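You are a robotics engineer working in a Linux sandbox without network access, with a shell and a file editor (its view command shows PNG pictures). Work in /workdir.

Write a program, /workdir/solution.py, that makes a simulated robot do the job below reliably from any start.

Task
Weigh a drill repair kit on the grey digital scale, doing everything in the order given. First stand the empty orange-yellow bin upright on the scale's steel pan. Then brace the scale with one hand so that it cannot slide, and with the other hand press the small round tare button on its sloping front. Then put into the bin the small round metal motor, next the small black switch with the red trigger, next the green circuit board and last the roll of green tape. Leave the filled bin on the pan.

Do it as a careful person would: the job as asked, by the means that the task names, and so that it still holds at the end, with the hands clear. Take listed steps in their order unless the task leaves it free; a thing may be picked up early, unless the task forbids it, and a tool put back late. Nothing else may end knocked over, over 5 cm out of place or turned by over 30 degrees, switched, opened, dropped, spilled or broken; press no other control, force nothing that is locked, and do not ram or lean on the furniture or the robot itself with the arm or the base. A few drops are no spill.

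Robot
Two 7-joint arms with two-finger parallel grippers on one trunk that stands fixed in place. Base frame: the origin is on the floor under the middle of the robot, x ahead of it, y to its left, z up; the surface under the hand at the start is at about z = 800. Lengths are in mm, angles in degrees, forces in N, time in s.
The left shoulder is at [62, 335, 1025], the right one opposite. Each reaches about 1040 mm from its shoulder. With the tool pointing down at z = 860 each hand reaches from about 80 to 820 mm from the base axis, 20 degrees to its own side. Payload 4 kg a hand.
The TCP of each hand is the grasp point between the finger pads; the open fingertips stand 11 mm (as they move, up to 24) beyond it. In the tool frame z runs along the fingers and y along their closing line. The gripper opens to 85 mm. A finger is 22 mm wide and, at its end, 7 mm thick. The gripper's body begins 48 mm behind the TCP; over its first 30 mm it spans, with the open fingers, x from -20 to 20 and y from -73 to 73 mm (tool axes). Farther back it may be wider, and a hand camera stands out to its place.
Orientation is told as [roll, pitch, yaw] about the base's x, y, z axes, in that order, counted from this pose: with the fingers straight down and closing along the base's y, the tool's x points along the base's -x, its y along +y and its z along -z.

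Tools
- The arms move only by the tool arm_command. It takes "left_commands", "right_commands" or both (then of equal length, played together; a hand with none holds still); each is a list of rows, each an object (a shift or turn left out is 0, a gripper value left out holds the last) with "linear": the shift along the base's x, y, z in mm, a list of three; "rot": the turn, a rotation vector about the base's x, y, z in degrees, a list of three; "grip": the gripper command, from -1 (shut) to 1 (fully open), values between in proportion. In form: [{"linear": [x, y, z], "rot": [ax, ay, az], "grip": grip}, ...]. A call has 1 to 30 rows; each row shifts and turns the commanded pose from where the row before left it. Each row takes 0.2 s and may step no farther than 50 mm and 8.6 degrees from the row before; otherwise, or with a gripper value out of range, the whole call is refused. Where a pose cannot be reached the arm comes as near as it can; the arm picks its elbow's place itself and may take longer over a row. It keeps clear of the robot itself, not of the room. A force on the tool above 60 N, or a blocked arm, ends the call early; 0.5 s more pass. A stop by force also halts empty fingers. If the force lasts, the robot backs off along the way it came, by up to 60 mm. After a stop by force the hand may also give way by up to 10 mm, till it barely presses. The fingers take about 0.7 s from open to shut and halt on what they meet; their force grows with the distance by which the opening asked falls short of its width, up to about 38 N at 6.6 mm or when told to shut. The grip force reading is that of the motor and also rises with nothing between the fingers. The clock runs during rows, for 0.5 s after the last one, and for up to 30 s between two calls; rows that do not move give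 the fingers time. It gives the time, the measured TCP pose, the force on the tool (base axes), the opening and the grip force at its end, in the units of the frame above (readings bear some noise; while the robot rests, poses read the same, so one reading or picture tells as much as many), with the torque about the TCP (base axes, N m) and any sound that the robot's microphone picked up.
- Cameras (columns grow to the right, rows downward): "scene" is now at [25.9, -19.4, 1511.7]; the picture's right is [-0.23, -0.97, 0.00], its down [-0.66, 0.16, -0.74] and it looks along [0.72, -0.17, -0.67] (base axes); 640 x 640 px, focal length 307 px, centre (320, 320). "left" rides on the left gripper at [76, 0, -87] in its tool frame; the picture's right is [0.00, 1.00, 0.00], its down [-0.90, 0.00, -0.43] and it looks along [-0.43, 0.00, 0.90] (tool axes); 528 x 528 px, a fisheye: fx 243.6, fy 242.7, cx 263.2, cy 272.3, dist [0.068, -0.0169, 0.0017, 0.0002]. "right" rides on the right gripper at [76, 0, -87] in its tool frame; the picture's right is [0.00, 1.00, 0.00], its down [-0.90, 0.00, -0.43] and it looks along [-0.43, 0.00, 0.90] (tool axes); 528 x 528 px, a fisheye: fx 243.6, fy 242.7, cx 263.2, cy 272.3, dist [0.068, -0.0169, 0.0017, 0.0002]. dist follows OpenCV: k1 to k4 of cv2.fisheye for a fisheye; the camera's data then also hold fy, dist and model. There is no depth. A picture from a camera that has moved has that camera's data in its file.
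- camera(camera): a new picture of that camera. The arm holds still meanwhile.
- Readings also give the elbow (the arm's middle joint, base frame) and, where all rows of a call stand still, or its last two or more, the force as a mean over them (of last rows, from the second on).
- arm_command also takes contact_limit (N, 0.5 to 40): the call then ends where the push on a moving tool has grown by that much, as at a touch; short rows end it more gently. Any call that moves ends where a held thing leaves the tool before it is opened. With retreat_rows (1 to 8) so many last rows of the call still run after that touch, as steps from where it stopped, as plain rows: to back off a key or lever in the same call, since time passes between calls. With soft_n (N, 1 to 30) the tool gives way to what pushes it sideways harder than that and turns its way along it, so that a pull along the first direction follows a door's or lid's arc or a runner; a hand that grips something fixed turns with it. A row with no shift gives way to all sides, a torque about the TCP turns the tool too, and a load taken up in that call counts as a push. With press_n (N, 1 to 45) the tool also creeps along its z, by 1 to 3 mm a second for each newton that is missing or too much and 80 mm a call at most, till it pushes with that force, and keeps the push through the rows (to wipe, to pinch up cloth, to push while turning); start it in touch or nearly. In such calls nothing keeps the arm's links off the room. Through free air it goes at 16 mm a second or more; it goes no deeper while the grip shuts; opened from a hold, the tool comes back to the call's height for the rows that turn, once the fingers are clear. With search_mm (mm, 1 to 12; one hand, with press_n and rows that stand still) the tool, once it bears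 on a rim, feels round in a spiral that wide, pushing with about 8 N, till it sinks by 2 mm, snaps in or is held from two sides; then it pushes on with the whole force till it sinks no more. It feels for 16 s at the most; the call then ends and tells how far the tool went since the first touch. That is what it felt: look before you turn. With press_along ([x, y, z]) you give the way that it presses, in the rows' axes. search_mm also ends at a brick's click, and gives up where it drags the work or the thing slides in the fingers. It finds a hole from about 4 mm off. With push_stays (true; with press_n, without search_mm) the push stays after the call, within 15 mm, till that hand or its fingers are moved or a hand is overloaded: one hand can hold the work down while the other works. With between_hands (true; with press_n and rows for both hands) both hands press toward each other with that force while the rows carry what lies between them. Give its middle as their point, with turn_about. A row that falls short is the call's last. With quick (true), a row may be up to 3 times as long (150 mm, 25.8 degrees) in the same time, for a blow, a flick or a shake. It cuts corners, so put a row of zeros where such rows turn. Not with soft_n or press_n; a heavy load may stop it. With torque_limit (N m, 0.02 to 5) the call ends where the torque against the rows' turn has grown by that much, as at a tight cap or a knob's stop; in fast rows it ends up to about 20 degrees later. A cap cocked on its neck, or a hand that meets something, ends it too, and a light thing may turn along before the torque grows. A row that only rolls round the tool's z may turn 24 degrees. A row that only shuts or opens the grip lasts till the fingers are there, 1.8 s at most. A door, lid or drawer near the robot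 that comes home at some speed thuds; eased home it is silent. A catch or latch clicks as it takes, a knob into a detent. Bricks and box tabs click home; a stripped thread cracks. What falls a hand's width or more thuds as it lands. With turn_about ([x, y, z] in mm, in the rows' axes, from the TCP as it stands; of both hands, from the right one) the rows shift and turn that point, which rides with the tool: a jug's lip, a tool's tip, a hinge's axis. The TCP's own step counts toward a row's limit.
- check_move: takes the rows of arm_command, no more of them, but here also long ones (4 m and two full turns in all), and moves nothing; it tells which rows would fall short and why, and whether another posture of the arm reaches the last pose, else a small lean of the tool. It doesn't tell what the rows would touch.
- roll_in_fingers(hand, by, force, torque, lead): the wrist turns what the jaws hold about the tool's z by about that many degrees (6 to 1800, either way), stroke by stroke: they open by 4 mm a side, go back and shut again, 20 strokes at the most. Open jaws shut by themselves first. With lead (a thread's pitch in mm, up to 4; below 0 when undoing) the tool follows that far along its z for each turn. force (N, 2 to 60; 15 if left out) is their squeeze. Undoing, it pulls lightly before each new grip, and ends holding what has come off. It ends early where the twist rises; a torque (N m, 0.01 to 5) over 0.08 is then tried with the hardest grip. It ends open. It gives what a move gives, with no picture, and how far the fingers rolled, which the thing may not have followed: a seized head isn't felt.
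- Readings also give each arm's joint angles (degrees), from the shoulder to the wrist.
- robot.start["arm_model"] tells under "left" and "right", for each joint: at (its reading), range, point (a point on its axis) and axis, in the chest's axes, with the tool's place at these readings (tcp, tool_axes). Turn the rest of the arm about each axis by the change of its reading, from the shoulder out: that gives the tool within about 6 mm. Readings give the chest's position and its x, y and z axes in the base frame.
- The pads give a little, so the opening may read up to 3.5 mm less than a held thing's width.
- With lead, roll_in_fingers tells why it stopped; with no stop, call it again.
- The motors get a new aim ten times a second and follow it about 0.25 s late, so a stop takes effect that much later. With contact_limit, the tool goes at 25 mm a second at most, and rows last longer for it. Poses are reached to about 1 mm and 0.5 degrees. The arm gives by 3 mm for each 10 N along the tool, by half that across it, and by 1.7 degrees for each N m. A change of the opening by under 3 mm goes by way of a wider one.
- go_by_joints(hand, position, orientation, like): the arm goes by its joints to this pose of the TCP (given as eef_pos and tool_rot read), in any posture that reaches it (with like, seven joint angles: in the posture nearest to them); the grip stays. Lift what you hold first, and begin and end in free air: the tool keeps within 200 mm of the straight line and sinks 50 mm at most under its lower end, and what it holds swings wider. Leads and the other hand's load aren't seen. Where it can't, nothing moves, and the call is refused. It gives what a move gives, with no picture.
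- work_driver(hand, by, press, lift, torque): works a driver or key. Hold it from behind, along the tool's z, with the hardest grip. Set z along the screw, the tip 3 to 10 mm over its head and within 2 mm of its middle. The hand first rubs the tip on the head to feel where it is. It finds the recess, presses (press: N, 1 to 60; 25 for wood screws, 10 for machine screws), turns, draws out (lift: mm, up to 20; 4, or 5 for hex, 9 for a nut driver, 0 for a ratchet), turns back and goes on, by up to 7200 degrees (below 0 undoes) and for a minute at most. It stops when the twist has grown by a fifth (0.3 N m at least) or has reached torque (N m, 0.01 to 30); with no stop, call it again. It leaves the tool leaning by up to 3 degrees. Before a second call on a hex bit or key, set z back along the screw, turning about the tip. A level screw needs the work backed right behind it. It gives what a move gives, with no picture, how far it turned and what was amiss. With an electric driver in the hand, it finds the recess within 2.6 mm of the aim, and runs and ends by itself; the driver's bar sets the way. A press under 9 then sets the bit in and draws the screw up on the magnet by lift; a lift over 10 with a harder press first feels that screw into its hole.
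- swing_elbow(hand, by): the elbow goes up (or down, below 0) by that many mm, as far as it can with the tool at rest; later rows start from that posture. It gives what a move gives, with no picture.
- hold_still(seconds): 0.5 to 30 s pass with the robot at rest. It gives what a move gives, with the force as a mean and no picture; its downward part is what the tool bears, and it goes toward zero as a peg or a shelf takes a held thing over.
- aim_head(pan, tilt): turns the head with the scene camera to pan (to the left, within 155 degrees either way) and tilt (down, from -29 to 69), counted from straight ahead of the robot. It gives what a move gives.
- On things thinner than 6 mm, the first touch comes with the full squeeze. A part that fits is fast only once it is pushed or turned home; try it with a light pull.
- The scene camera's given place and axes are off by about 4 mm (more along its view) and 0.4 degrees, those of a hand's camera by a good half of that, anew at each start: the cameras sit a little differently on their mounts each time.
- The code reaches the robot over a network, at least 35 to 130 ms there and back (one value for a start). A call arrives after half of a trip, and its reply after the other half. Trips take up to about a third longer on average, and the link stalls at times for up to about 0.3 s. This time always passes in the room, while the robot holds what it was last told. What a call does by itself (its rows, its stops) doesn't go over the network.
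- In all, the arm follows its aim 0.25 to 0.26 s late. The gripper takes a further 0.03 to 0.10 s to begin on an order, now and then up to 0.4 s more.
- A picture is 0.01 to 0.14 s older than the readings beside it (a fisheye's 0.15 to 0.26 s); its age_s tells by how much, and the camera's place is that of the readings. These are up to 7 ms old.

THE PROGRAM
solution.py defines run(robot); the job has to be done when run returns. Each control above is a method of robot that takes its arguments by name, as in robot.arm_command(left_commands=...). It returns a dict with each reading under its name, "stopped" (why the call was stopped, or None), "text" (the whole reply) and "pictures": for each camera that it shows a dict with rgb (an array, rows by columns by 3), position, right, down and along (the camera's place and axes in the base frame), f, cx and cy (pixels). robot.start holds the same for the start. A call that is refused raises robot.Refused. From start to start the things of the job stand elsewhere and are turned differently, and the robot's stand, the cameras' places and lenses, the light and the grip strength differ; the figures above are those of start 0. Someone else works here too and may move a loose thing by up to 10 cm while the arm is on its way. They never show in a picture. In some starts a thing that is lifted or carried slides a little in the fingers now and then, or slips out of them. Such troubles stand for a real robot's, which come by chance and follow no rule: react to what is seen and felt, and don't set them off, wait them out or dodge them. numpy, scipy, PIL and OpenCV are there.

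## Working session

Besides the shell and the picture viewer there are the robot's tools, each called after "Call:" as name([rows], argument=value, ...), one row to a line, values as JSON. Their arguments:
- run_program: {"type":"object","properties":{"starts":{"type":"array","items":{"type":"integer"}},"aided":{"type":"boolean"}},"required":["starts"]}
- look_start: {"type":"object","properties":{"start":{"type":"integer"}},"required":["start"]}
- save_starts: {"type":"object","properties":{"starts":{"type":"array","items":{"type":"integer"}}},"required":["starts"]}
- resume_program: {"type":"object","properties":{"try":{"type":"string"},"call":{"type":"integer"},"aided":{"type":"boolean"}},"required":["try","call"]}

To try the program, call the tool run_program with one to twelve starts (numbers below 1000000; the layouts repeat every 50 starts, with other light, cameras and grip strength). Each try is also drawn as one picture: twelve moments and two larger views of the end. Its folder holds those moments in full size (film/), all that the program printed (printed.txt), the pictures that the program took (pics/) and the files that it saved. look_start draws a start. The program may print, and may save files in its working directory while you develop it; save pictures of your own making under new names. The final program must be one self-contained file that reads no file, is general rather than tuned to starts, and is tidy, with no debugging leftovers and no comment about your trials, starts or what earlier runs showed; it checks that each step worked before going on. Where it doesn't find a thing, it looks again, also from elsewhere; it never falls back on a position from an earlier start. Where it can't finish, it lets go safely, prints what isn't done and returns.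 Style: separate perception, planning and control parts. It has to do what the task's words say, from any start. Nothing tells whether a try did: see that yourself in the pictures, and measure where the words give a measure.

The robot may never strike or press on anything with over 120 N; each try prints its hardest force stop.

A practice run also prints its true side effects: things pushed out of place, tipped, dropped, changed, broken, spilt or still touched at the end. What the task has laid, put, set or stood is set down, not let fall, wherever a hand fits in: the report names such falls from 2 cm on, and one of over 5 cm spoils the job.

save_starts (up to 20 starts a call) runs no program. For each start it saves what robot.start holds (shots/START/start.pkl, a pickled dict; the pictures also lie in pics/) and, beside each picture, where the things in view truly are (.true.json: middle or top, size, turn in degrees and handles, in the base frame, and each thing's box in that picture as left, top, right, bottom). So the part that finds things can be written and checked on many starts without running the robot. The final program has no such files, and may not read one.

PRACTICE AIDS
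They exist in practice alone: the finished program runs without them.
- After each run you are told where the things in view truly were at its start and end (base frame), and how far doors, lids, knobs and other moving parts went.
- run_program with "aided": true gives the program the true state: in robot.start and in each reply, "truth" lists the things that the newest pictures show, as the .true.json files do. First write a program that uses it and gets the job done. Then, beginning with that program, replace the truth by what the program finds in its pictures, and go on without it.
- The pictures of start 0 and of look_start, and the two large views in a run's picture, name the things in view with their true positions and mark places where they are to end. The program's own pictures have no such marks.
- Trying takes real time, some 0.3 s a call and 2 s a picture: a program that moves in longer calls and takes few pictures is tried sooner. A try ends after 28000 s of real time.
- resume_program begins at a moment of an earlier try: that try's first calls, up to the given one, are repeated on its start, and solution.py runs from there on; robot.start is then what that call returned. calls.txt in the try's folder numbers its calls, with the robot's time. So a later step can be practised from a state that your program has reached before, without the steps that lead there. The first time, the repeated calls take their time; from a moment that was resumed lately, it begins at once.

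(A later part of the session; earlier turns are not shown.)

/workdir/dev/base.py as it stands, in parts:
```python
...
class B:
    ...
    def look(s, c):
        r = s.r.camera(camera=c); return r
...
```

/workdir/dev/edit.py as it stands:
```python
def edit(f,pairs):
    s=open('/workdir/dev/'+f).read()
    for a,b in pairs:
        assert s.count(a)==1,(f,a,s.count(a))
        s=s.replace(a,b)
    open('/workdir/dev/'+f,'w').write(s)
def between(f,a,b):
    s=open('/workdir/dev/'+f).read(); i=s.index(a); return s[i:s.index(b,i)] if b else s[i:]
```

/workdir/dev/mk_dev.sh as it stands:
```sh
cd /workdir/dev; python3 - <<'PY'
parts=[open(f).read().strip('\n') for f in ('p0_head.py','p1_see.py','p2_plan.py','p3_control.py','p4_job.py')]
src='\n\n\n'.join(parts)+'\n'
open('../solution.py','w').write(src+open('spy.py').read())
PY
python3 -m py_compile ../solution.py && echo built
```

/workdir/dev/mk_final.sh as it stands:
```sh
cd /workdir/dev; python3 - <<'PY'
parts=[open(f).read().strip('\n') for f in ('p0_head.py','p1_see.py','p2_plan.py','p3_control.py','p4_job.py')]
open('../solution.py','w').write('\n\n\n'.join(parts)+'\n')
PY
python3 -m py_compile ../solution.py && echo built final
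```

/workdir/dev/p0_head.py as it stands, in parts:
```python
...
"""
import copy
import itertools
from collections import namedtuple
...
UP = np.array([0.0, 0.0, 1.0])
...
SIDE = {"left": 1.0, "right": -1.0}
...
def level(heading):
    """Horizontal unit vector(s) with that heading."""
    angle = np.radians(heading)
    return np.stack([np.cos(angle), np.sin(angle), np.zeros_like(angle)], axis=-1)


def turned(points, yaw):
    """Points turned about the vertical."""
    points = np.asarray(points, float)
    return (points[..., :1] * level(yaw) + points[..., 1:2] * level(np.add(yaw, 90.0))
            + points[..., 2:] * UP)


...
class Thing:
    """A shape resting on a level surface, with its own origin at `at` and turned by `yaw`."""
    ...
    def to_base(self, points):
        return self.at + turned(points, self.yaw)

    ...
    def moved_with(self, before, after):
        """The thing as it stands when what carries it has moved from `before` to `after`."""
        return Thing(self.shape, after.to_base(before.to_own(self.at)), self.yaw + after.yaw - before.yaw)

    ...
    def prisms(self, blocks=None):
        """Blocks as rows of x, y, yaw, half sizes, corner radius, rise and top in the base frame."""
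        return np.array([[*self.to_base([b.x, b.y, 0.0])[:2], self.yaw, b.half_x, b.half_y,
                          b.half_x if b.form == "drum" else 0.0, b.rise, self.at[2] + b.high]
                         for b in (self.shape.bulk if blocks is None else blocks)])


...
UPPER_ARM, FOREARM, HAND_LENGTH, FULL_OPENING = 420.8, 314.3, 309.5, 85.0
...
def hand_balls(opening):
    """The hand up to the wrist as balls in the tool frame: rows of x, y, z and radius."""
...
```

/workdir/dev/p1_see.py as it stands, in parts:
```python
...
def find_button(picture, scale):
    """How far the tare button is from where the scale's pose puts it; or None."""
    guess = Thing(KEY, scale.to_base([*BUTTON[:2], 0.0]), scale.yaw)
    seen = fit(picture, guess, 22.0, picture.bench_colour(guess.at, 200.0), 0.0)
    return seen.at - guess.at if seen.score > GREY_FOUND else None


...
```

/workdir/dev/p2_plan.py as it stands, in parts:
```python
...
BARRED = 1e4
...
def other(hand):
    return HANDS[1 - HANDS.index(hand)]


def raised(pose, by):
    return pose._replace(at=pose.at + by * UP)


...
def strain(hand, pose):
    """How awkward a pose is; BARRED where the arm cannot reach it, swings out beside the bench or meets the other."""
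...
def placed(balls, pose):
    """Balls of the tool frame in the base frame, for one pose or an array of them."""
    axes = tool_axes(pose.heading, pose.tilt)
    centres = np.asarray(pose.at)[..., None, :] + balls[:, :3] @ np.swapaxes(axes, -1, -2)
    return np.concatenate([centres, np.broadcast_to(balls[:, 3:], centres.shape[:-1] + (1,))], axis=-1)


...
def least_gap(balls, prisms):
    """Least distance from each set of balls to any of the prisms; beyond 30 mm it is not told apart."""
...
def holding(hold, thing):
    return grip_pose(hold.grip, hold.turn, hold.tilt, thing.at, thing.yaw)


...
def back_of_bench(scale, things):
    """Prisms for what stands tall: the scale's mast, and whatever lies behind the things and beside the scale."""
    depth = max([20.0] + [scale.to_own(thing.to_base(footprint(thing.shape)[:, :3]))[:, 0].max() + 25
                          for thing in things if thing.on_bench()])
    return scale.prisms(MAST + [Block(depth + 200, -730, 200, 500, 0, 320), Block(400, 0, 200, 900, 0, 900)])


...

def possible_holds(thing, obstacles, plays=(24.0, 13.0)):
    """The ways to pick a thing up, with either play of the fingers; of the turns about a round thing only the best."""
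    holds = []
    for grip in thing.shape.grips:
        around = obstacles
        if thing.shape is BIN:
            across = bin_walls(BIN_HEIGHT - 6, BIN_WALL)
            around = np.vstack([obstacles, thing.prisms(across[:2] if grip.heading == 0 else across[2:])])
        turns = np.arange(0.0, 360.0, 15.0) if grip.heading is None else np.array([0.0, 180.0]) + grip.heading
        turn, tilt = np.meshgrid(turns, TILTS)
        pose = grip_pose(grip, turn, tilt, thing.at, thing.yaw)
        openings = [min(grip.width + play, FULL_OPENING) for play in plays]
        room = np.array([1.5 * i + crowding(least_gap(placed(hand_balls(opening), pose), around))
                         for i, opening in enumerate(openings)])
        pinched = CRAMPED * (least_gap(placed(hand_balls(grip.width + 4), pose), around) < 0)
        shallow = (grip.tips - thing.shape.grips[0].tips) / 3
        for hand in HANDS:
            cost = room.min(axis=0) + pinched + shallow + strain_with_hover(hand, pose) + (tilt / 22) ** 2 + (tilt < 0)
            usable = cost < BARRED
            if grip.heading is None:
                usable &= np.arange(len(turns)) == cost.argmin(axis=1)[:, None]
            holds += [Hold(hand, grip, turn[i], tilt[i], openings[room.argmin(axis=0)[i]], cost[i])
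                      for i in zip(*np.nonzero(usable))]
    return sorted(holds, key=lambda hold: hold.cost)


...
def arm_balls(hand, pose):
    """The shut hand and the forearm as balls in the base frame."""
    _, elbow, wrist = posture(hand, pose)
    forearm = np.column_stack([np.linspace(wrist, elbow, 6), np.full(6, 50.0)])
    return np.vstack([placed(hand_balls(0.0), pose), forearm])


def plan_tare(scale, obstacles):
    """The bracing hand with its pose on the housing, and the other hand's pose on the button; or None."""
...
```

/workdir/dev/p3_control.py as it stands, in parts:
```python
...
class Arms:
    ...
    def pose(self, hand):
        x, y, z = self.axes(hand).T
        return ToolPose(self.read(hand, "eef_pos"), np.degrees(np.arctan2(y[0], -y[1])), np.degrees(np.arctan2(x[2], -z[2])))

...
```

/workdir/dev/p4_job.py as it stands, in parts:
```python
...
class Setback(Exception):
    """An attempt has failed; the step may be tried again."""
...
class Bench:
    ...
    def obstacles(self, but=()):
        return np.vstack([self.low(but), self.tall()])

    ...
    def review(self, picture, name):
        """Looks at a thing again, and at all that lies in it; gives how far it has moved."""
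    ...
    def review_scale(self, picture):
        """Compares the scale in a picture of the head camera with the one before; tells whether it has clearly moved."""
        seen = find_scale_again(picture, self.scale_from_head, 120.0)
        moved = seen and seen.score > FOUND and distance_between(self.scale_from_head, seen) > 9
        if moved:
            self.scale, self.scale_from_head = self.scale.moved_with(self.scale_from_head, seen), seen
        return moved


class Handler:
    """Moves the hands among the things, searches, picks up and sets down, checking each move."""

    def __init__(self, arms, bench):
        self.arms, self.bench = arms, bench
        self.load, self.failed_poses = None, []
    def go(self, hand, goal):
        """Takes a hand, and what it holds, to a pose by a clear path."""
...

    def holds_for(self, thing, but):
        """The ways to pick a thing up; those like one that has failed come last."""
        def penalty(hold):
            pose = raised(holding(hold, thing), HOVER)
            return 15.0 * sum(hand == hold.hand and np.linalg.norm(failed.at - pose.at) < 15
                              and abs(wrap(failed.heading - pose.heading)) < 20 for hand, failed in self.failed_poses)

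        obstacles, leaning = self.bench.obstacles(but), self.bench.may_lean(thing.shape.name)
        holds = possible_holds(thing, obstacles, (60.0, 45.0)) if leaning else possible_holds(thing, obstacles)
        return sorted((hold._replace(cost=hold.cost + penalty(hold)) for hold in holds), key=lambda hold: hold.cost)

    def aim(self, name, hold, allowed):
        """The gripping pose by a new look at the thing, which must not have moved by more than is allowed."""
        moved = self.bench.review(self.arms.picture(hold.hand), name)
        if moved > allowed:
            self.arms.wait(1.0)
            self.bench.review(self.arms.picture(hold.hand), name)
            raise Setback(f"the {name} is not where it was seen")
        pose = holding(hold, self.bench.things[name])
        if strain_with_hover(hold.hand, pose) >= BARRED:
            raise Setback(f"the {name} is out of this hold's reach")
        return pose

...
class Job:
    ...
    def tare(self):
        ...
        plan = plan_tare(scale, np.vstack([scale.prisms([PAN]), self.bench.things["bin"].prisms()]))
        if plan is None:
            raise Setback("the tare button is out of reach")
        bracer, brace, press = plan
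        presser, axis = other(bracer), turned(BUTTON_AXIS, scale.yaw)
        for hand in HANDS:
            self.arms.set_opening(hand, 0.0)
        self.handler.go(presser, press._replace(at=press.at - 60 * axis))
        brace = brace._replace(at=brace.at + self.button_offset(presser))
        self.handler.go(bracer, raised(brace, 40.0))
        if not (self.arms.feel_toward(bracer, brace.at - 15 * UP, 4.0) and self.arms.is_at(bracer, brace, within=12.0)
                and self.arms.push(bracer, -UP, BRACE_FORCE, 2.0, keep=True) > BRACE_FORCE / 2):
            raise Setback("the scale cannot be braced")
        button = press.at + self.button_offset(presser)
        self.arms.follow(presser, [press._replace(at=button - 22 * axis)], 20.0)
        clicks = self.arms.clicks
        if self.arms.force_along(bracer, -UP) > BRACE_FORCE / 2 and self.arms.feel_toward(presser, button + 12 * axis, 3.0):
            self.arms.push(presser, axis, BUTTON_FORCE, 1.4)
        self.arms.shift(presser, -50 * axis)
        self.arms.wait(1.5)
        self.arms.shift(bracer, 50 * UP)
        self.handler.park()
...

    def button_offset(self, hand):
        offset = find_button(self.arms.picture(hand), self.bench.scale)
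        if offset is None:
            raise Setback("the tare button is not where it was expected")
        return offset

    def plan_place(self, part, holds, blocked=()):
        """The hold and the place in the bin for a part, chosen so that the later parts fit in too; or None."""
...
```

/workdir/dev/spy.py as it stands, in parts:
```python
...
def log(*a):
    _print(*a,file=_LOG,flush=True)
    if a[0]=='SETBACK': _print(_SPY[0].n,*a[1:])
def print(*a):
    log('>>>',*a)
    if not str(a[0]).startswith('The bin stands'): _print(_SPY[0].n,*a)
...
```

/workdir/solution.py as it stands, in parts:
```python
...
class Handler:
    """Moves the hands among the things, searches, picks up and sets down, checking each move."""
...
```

View /workdir/dev/m0.png

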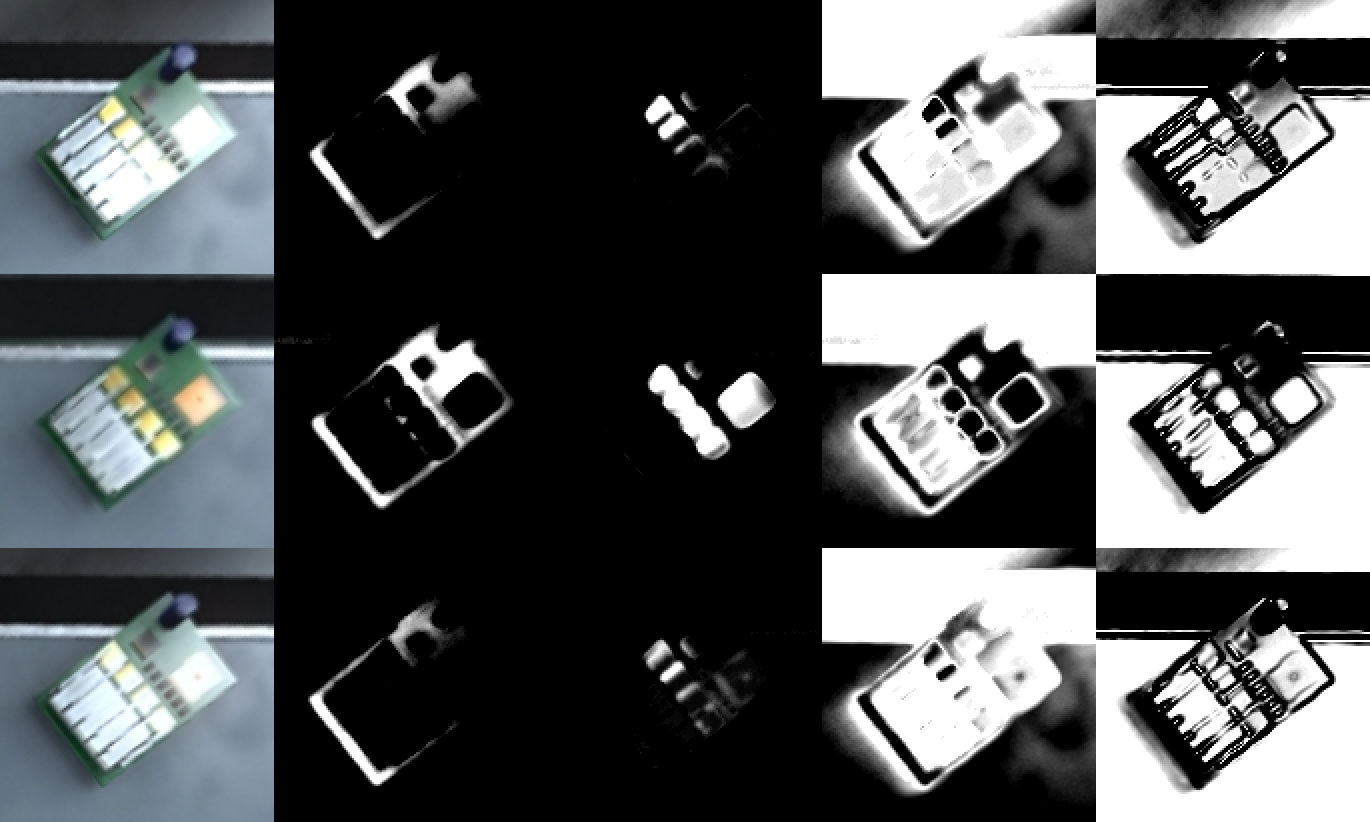

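```bash
cd /workdir/dev; mkdir -p bak6; cp p0_head.py p1_see.py p2_plan.py p3_control.py p4_job.py bak6/; python - <<'E'
from edit import edit
edit('p0_head.py',[("import copy\n","import contextlib\nimport copy\n")])
edit('p2_plan.py',[('''def possible_holds(thing, obstacles''','''def plan_side_views(hand, pose, obstacles):
    """Free poses near the given one, from which the hand's camera sees the same things in another light."""
    views = [pose._replace(at=pose.at + 50 * UP + 55 * level(pose.heading + way * SIDE[hand])) for way in (90.0, -90.0, 180.0)]
    return [view for view in views
            if strain(hand, view) < BARRED and least_gap(placed(hand_balls(FULL_OPENING), view), obstacles) > 15]


def possible_holds(thing, obstacles''')])
edit('p4_job.py',[
('''            self.scale, self.scale_from_head = self.scale.moved_with(self.scale_from_head, seen), seen
        return moved
''','''            self.scale, self.scale_from_head = self.scale.moved_with(self.scale_from_head, seen), seen
        return moved

    def button_offset(self, picture):
        offset = find_button(picture, self.scale)
        if offset is None:
            raise Setback("the tare button is not where it was expected")
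        return offset
'''),
('''    def button_offset(self, hand):
        offset = find_button(self.arms.picture(hand), self.bench.scale)
        if offset is None:
            raise Setback("the tare button is not where it was expected")
        return offset

''',''),
("brace = brace._replace(at=brace.at + self.button_offset(presser))","brace = brace._replace(at=brace.at + self.handler.look(presser, self.bench.button_offset))"),
("button = press.at + self.button_offset(presser)","button = press.at + self.handler.look(presser, self.bench.button_offset)"),
('''    def holds_for(self, thing, but):''','''    def look(self, hand, judge, *arguments):
        """Judges a picture of a hand's camera. As glare may hide a thing, other viewpoints are tried if that fails."""
        start, picture = self.arms.pose(hand), self.arms.picture(hand)
        for view in plan_side_views(hand, start, self.bench.obstacles()):
            with contextlib.suppress(Setback):
                return judge(picture, *arguments)
            self.go(hand, view)
            picture = self.arms.picture(hand)
            self.go(hand, start)
        return judge(picture, *arguments)

    def holds_for(self, thing, but):'''),
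("        moved = self.bench.review(self.arms.picture(hold.hand), name)\n        if moved > allowed:","        moved = self.look(hold.hand, self.bench.review, name)\n        if moved > allowed:"),
])
E
bash mk_dev.sh; cd ..; python - <<'E'
import sys; sys.path.insert(0,'/workdir')
import os; os.chdir('/tmp')
import numpy as np, solution as S
# side views exist for typical hover poses and for the presser
sc=S.Thing(S.SCALE,[732,162,800],-5)
b=S.Thing(S.BOARD,[254,186,800],128)
obs=np.vstack([sc.prisms(),S.back_of_bench(sc,[b])])
h=S.possible_holds(b,obs)[0]; p=S.raised(S.holding(h,b),S.HOVER)
print(h.hand,p,len(S.plan_side_views(h.hand,p,obs)))
for at,yaw in (([732,162,800],-5),([934,29,800],5),([711,279,800],45),([630,176,800],-14),([816,-57,800],-1),([760,334,800],6)):
    sc=S.Thing(S.SCALE,at,yaw); bn=S.Thing(S.BIN,sc.to_base([-12,0,105]),yaw+90)
    br,brace,press=S.plan_tare(sc,np.vstack([sc.prisms([S.PAN]),bn.prisms()]))
    ax=S.turned(S.BUTTON_AXIS,yaw); st=press._replace(at=press.at-60*ax)
    obs=np.vstack([sc.prisms(),bn.prisms(),S.back_of_bench(sc,[])])
    vs=S.plan_side_views(S.other(br),st,obs)
    A=S.arm_balls(br,brace)[:,None]
    ap=[round(float((np.linalg.norm(A[...,:3]-B[:,:3],axis=-1)-A[...,3]-B[:,3]).min())) for B in (S.arm_balls(S.other(br),v) for v in [st]+vs)]
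    print(at,br,len(vs),ap)
E
```

```text
built
left ToolPose(at=array([266.31322951, 170.23978493, 918.61907565]), heading=np.float64(308.0), tilt=np.int64(0)) 3
[732, 162, 800] left 3 [85, 135, 39, 107]
[934, 29, 800] left 3 [81, 126, 40, 115]
[711, 279, 800] left 3 [85, 135, 39, 115]
[630, 176, 800] left 3 [89, 135, 43, 118]
[816, -57, 800] left 3 [78, 130, 28, 103]
[760, 334, 800] left 2 [89, 135, 119]
```

Call:
run_program(starts=[340], aided=true)

```text
start 340: the program ran to its end; ended at 260 s after 111 calls; force stops 0; side effects: none; picture: runs/031_start340/film.png
truly, at the start (base frame, mm): parts bin middle [609.0, -326.0, 825.0], turned 165.0 degrees; counting scale pan top [732.0, 162.0, 905.0], turned -95.0 degrees; counting scale middle [712.0, 164.0, 1010.0], turned -95.0 degrees; counting scale tare button middle [564.0, 117.0, 864.0], slid to -0.0 (shut 0.0, open 2.0); drill motor middle [453.0, 266.0, 828.0], turned 71.0 degrees; trigger switch middle [457.0, 419.0, 809.0], turned -71.0 degrees; controller board middle [254.0, 186.0, 809.0], turned 128.0 degrees; insulating tape middle [367.0, -140.0, 809.0], turned -80.0 degrees; motor pinion middle [453.0, 266.0, 872.0], slid to 0.0 (shut 0.0, open 6.0); clipboard middle [430.0, -637.0, 809.0], turned -10.0 degrees; switch trigger middle [471.0, 389.0, 809.0], slid to -0.0 (shut 0.0, open 7.0)
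truly, at the end (base frame, mm): parts bin middle [721.0, 161.0, 930.0], turned -99.0 degrees; counting scale pan top [732.0, 162.0, 905.0], turned -95.0 degrees; counting scale middle [712.0, 164.0, 1010.0], turned -95.0 degrees; counting scale tare button middle [564.0, 117.0, 864.0], slid to -0.0 (shut 0.0, open 2.0); drill motor middle [748.0, 99.0, 936.0], turned 93.0 degrees; trigger switch middle [693.0, 222.0, 917.0], turned 13.0 degrees; controller board middle [743.0, 160.0, 917.0], turned -77.0 degrees; insulating tape middle [690.0, 127.0, 917.0], turned 39.0 degrees
truly, parts that move: counting scale tare button slides from 0 (shut) to 2 (open) mm: -0 at the start, -0 to 2 on the way, -0 at the end; motor pinion slides from 0 (shut) to 6 (open) mm: 0 at the start, 0 to 0 on the way, 0 at the end; switch trigger slides from 0 (shut) to 7 (open) mm: -0 at the start, -0 to -0 on the way, -0 at the end; second left small parts cabinet drawer slides from 0 (shut) to 125 (open) mm: 0 at the start, 0 to 0 on the way, 0 at the end; third left small parts cabinet drawer slides from 0 (shut) to 125 (open) mm: 0 at the start, 0 to 0 on the way, 0 at the end; top left small parts cabinet drawer slides from 0 (shut) to 125 (open) mm: 0 at the start, 0 to 0 on the way, 0 at the end; bottom left small parts cabinet drawer slides from 0 (shut) to 125 (open) mm: 0 at the start, 0 to 0 on the way, 0 at the end; second second small parts cabinet drawer slides from 0 (shut) to 125 (open) mm: 0 at the start, 0 to 0 on the way, 0 at the end
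```

```bash
cd /workdir; grep -n "look/\|/look \|note board" runs/031_start340/log.txt | cut -c1-200; cat > dev/x_glare.py <<'E'

_look=Handler.look
def _blind(self,hand,judge,*a):
    left=[len(plan_side_views(hand,self.arms.pose(hand),self.bench.obstacles()))]
    log('      VIEWS',left[0])
    def j(p,*a):
        try: out=judge(p,*a); log('      view ok',out)
        except Setback as e: print('side view failed',left[0],e); raise
        finally: left[0]-=1
        if left[0]>=0: raise Setback('blind')
        return out
    return _look(self,hand,j,*a)
Handler.look=_blind
E
bash dev/mk_dev.sh; cat dev/x_glare.py >> solution.py
```

```text
7:      note board 0 [266. 190. 800.] 130 s0.54 err [12.3  3.5] 2 t0
15:10 stand_bin_on_pan/pick/close_in/aim/look PIC left 
18:12 stand_bin_on_pan/pick/close_in/aim/look PIC left 
40:30 tare/look PIC right 
44:34 tare/look PIC right 
56:46 put_into_bin/carry_to_bin/pick/close_in/aim/look PIC left 
59:48 put_into_bin/carry_to_bin/pick/close_in/aim/look PIC left 
78:61 put_into_bin/carry_to_bin/pick/close_in/aim/look PIC left 
81:63 put_into_bin/carry_to_bin/pick/close_in/aim/look PIC left 
101:76 put_into_bin/carry_to_bin/pick/close_in/aim/look PIC left 
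102:77 put_into_bin/carry_to_bin/pick/close_in/aim/look/go/follow L t 187.1 [324.9, 203.4, 973.0] [0, -20, 130] F [-0.6, -0.4, -0.3] op 63.3 q [42, 17, 13, 105, 3, 78, 20] 
103:78 put_into_bin/carry_to_bin/pick/close_in/aim/look PIC left 
104:79 put_into_bin/carry_to_bin/pick/close_in/aim/look/go/follow L t 188.7 [280.4, 167.8, 923.6] [0, -20, 130] F [0.2, 0.4, -0.1] op 63.3 q [47, 20, 10, 112, 1, 69, 12] 
105:      note board 0 [255. 187. 800.] 129 s0.48 err [1.4 1. ] 1 t0
107:81 put_into_bin/carry_to_bin/pick/close_in/aim/look PIC left 
108:      note board 0 [254. 187. 800.] 129 s0.43 err [-0.2  0.8] 1 t0
119:      note board 0 [743. 163. 908.] -77 s0.00 err [-0.4  0. ] -1 t0
125:      note board 0 [742. 158. 908.] -76 s0.55 err [-1.3 -1.6] 1 t0
126:      note board 0 [742. 158. 908.] -76 s0.55 err [-1.3 -1.6] 1 t0
130:96 put_into_bin/carry_to_bin/pick/close_in/aim/look PIC left 
133:98 put_into_bin/carry_to_bin/pick/close_in/aim/look PIC left 
150:      note board 0 [742. 161. 908.] -77 s0.64 err [-1.3  0.6] 0 t0
159:      note board 0 [761. 164. 908.] -78 s0.00 err [18.   3.6] -1 t0
built
```

Call:
run_program(starts=[24,33,47], aided=true)

```text
start 24: the program ran to its end; ended at 343 s after 195 calls; force stops 0; side effects: none; picture: runs/032_start24/film.png
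truly, at the start (base frame, mm): parts bin middle [975.0, -137.0, 825.0], turned 45.0 degrees; counting scale pan top [839.0, 152.0, 905.0], turned -45.0 degrees; counting scale middle [824.0, 138.0, 1010.0], turned -45.0 degrees; counting scale tare button middle [765.0, -6.0, 864.0], slid to -0.0 (shut 0.0, open 2.0); drill motor middle [577.0, 181.0, 828.0], turned -171.0 degrees; trigger switch middle [418.0, -26.0, 809.0], turned 111.0 degrees; controller board middle [716.0, -179.0, 809.0], turned 3.0 degrees; insulating tape middle [587.0, -195.0, 809.0], turned -100.0 degrees; motor pinion middle [577.0, 181.0, 872.0], slid to 0.0 (shut 0.0, open 6.0); switch trigger middle [403.0, 4.0, 809.0], slid to -0.0 (shut 0.0, open 7.0)
truly, at the end (base frame, mm): parts bin middle [822.0, 172.0, 930.0], turned 45.0 degrees; counting scale pan top [839.0, 152.0, 905.0], turned -45.0 degrees; counting scale middle [824.0, 137.0, 1010.0], turned -45.0 degrees; counting scale tare button middle [765.0, -6.0, 864.0], slid to -0.0 (shut 0.0, open 2.0); drill motor middle [851.0, 235.0, 936.0], turned -73.0 degrees; trigger switch middle [816.0, 118.0, 917.0], turned -180.0 degrees; controller board middle [866.0, 186.0, 917.0], turned 22.0 degrees; insulating tape middle [788.0, 183.0, 917.0], turned -39.0 degrees
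truly, parts that move: counting scale tare button slides from 0 (shut) to 2 (open) mm: -0 at the start, -0 to 2 on the way, -0 at the end; motor pinion slides from 0 (shut) to 6 (open) mm: 0 at the start, 0 to 0 on the way, 0 at the end; switch trigger slides from 0 (shut) to 7 (open) mm: -0 at the start, -0 to -0 on the way, -0 at the end; crib counter first drawer slides from 0 (shut) to 320 (open) mm: 0 at the start, 0 to 0 on the way, 0 at the end; third left small parts cabinet drawer slides from 0 (shut) to 125 (open) mm: 0 at the start, 0 to 0 on the way, 0 at the end; second left small parts cabinet drawer slides from 0 (shut) to 125 (open) mm: 0 at the start, 0 to 0 on the way, 0 at the end; bottom left small parts cabinet drawer slides from 0 (shut) to 125 (open) mm: 0 at the start, 0 to 0 on the way, 0 at the end; top left small parts cabinet drawer slides from 0 (shut) to 125 (open) mm: 0 at the start, 0 to 0 on the way, 0 at the end

start 33: the program ran to its end; ended at 348 s after 193 calls; force stops 0; side effects: none; picture: runs/032_start33/film.png
truly, at the start (base frame, mm): parts bin middle [528.0, -314.0, 825.0], turned -107.0 degrees; counting scale pan top [934.0, 30.0, 905.0], turned -85.0 degrees; counting scale middle [914.0, 28.0, 1010.0], turned -85.0 degrees; counting scale tare button middle [776.0, -43.0, 864.0], slid to -0.0 (shut 0.0, open 2.0); drill motor middle [687.0, 299.0, 828.0], turned -141.0 degrees; trigger switch middle [459.0, 13.0, 809.0], turned -102.0 degrees; controller board middle [648.0, -148.0, 809.0], turned -169.0 degrees; insulating tape middle [631.0, 77.0, 809.0], turned 91.0 degrees; switch trigger middle [455.0, -20.0, 809.0], slid to -0.0 (shut 0.0, open 7.0)
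truly, at the end (base frame, mm): parts bin middle [925.0, 51.0, 930.0], turned -94.0 degrees; counting scale pan top [934.0, 30.0, 905.0], turned -85.0 degrees; counting scale middle [914.0, 28.0, 1010.0], turned -85.0 degrees; counting scale tare button middle [776.0, -43.0, 864.0], slid to -0.0 (shut 0.0, open 2.0); drill motor middle [970.0, 63.0, 936.0], turned 103.0 degrees; trigger switch middle [938.0, 104.0, 917.0], turned 19.0 degrees; controller board middle [896.0, 53.0, 917.0], turned 175.0 degrees; insulating tape middle [937.0, -2.0, 917.0], turned 3.0 degrees
truly, parts that move: counting scale tare button slides from 0 (shut) to 2 (open) mm: -0 at the start, -0 to 2 on the way, -0 at the end; switch trigger slides from 0 (shut) to 7 (open) mm: -0 at the start, -0 to -0 on the way, -0 at the end; crib counter first drawer slides from 0 (shut) to 320 (open) mm: 0 at the start, 0 to 0 on the way, 0 at the end; motor pinion slides from 0 (shut) to 6 (open) mm: 0 at the start, 0 to 0 on the way, 0 at the end; second left small parts cabinet drawer slides from 0 (shut) to 125 (open) mm: 0 at the start, 0 to 0 on the way, 0 at the end; top left small parts cabinet drawer slides from 0 (shut) to 125 (open) mm: 0 at the start, 0 to 0 on the way, 0 at the end; third left small parts cabinet drawer slides from 0 (shut) to 125 (open) mm: 0 at the start, 0 to 0 on the way, 0 at the end; bottom left small parts cabinet drawer slides from 0 (shut) to 125 (open) mm: 0 at the start, 0 to 0 on the way, 0 at the end

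start 47: the program ran to its end; ended at 369 s after 221 calls; force stops 0; side effects: none; picture: runs/032_start47/film.png
truly, at the start (base frame, mm): parts bin middle [545.0, -397.0, 825.0], turned -101.0 degrees; counting scale pan top [630.0, 176.0, 905.0], turned -104.0 degrees; counting scale middle [611.0, 181.0, 1010.0], turned -104.0 degrees; counting scale tare button middle [457.0, 157.0, 864.0], slid to -0.0 (shut 0.0, open 2.0); drill motor middle [336.0, 193.0, 828.0], turned 58.0 degrees; trigger switch middle [285.0, 115.0, 809.0], turned 5.0 degrees; controller board middle [464.0, -144.0, 809.0], turned 76.0 degrees; insulating tape middle [327.0, -11.0, 809.0], turned -7.0 degrees; motor pinion middle [336.0, 193.0, 872.0], slid to 0.0 (shut 0.0, open 6.0); switch trigger middle [318.0, 121.0, 809.0], slid to -0.0 (shut 0.0, open 7.0); crib counter first drawer middle [388.0, 0.0, 696.0], slid to 0.0 (shut 0.0, open 320.0)
truly, at the end (base frame, mm): parts bin middle [620.0, 168.0, 930.0], turned -99.0 degrees; counting scale pan top [630.0, 176.0, 905.0], turned -104.0 degrees; counting scale middle [611.0, 181.0, 1010.0], turned -104.0 degrees; counting scale tare button middle [457.0, 157.0, 864.0], slid to -0.0 (shut 0.0, open 2.0); drill motor middle [658.0, 169.0, 936.0], turned 15.0 degrees; trigger switch middle [577.0, 167.0, 917.0], turned -10.0 degrees; controller board middle [629.0, 111.0, 917.0], turned -166.0 degrees; insulating tape middle [635.0, 224.0, 917.0], turned 11.0 degrees; motor pinion middle [658.0, 169.0, 980.0], slid to 0.0 (shut 0.0, open 6.0); switch trigger middle [610.0, 164.0, 917.0], slid to -0.0 (shut 0.0, open 7.0)
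truly, parts that move: counting scale tare button slides from 0 (shut) to 2 (open) mm: -0 at the start, -0 to 2 on the way, -0 at the end; motor pinion slides from 0 (shut) to 6 (open) mm: 0 at the start, 0 to 0 on the way, 0 at the end; switch trigger slides from 0 (shut) to 7 (open) mm: -0 at the start, -0 to -0 on the way, -0 at the end; crib counter first drawer slides from 0 (shut) to 320 (open) mm: 0 at the start, 0 to 0 on the way, 0 at the end; second second small parts cabinet drawer slides from 0 (shut) to 125 (open) mm: 0 at the start, 0 to 0 on the way, 0 at the end; third second small parts cabinet drawer slides from 0 (shut) to 125 (open) mm: 0 at the start, 0 to 0 on the way, 0 at the end; second third small parts cabinet drawer slides from 0 (shut) to 125 (open) mm: 0 at the start, 0 to 0 on the way, 0 at the end; third third small parts cabinet drawer slides from 0 (shut) to 125 (open) mm: 0 at the start, 0 to 0 on the way, 0 at the end
```

```bash
cd /workdir; bash dev/mk_final.sh; for d in runs/032_*; do echo $d; grep "VIEWS\|view ok" $d/log.txt | sed 's/view ok//; s/\([0-9]\.[0-9]\)[0-9]*/\1/g' | tr -s ' ' | tr '\n' ' ' | cut -c1-900; echo; done
```

```text
built final
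runs/032_start24
 VIEWS 2  4.8  8.1  7.2  VIEWS 2  1.1  4.8  4.6  VIEWS 3  [-5.2 -4.3 0. ]  [-5.2 -2.6 0. ]  [-5.2 -1.7 0. ]  [-6.1 -2.6 0. ]  VIEWS 3  [-5.2 -3.5 0. ]  [-5.2 -3.5 0. ]  [-5.2 -2.6 0. ]  [-5.2 -2.6 0. ]  VIEWS 3  2.1  0.7  0.0  0.0  VIEWS 3  0.0  0.0  0.7  0.7  VIEWS 3  0.8  0.3  0.8  1.1  VIEWS 3  35.2  47.1  0.0  1.5  VIEWS 2  4.1  2.2  1.1  VIEWS 2  0.0  1.1  0.8  VIEWS 2  1.6  3.0  1.2  VIEWS 2  0.0  0.0  1.1 

runs/032_start33
 VIEWS 2  9.3  0.0  1.6  VIEWS 2  1.6  1.6  1.1  VIEWS 3  [-2.6 0.8 0. ]  [-3.5 1.7 0. ]  [-1.8 0.8 0. ]  [-1.8 1.7 0. ]  VIEWS 3  [-2.6 0.8 0. ]  [-2.6 2.5 0. ]  [-1.7 0.8 0. ]  [-1.7 0.8 0. ]  VIEWS 1  16.9  0.7  VIEWS 2  1.0  2.3  0.7  VIEWS 3  9.4  1.1  1.1  0.3  VIEWS 3  1.1  0.8  0.3  1.1  VIEWS 2  13.8  0.0  0.8  VIEWS 1  0.8  0.7  VIEWS 3  12.7  0.7  1.2  0.0  VIEWS 3  0.7  0.0  1.2  1.1 

runs/032_start47
 VIEWS 3  11.1  2.2  1.6  1.6  VIEWS 3  1.6  1.1  1.6  1.6  VIEWS 3  [-2.6 -1.7 0. ]  [-4.3 -1.7 0. ]  [-4.3 0. 0. ]  [-5.2 -0.9 0. ]  VIEWS 3  [-3.5 -0.8 0. ]  [-4.3 -2.5 0. ]  [-4.3 0.8 0. ]  [-5.1 0. 0. ]  VIEWS 3  8.7  1.7  1.0  0.7  VIEWS 3  0.0  0.8  1.7  1.0  VIEWS 3  10.4  1.1  0.0  1.9  VIEWS 3  69.1  26.4  2.0  1.9  VIEWS 3  8.8  1.9  2.6  1.8  VIEWS 3  1.7  1.1  1.8  0.8  VIEWS 3  8.4  1.6  1.1  1.1  VIEWS 3  0.0  0.8  1.2  1.1 
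```

```bash
cd /workdir; cp solution.py dev/final_v4.py; diff dev/final_v3.py solution.py; grep -n "open(\|pickle\|truth\|_Spy" solution.py
```

```text
5a6
> import contextlib
773a775,781
> def plan_side_views(hand, pose, obstacles):
>     """Free poses near the given one, from which the hand's camera sees the same things in another light."""
>     views = [pose._replace(at=pose.at + 50 * UP + 55 * level(pose.heading + way * SIDE[hand])) for way in (90.0, -90.0, 180.0)]
>     return [view for view in views
>             if strain(hand, view) < BARRED and least_gap(placed(hand_balls(FULL_OPENING), view), obstacles) > 15]
> 
> 
1277a1286,1291
>     def button_offset(self, picture):
>         offset = find_button(picture, self.scale)
>         if offset is None:
>             raise Setback("the tare button is not where it was expected")
>         return offset
> 
1350a1365,1375
>     def look(self, hand, judge, *arguments):
>         """Judges a picture of a hand's camera. As glare may hide a thing, other viewpoints are tried if that fails."""
>         start, picture = self.arms.pose(hand), self.arms.picture(hand)
>         for view in plan_side_views(hand, start, self.bench.obstacles()):
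>             with contextlib.suppress(Setback):
>                 return judge(picture, *arguments)
>             self.go(hand, view)
>             picture = self.arms.picture(hand)
>             self.go(hand, start)
>         return judge(picture, *arguments)
> 
1364c1389
<         moved = self.bench.review(self.arms.picture(hold.hand), name)
---
>         moved = self.look(hold.hand, self.bench.review, name)
1572c1597
<         brace = brace._replace(at=brace.at + self.button_offset(presser))
---
>         brace = brace._replace(at=brace.at + self.handler.look(presser, self.bench.button_offset))
1577c1602
<         button = press.at + self.button_offset(presser)
---
>         button = press.at + self.handler.look(presser, self.bench.button_offset)
1589,1594d1613
< 
<     def button_offset(self, hand):
<         offset = find_button(self.arms.picture(hand), self.bench.scale)
<         if offset is None:
<             raise Setback("the tare button is not where it was expected")
<         return offset
```

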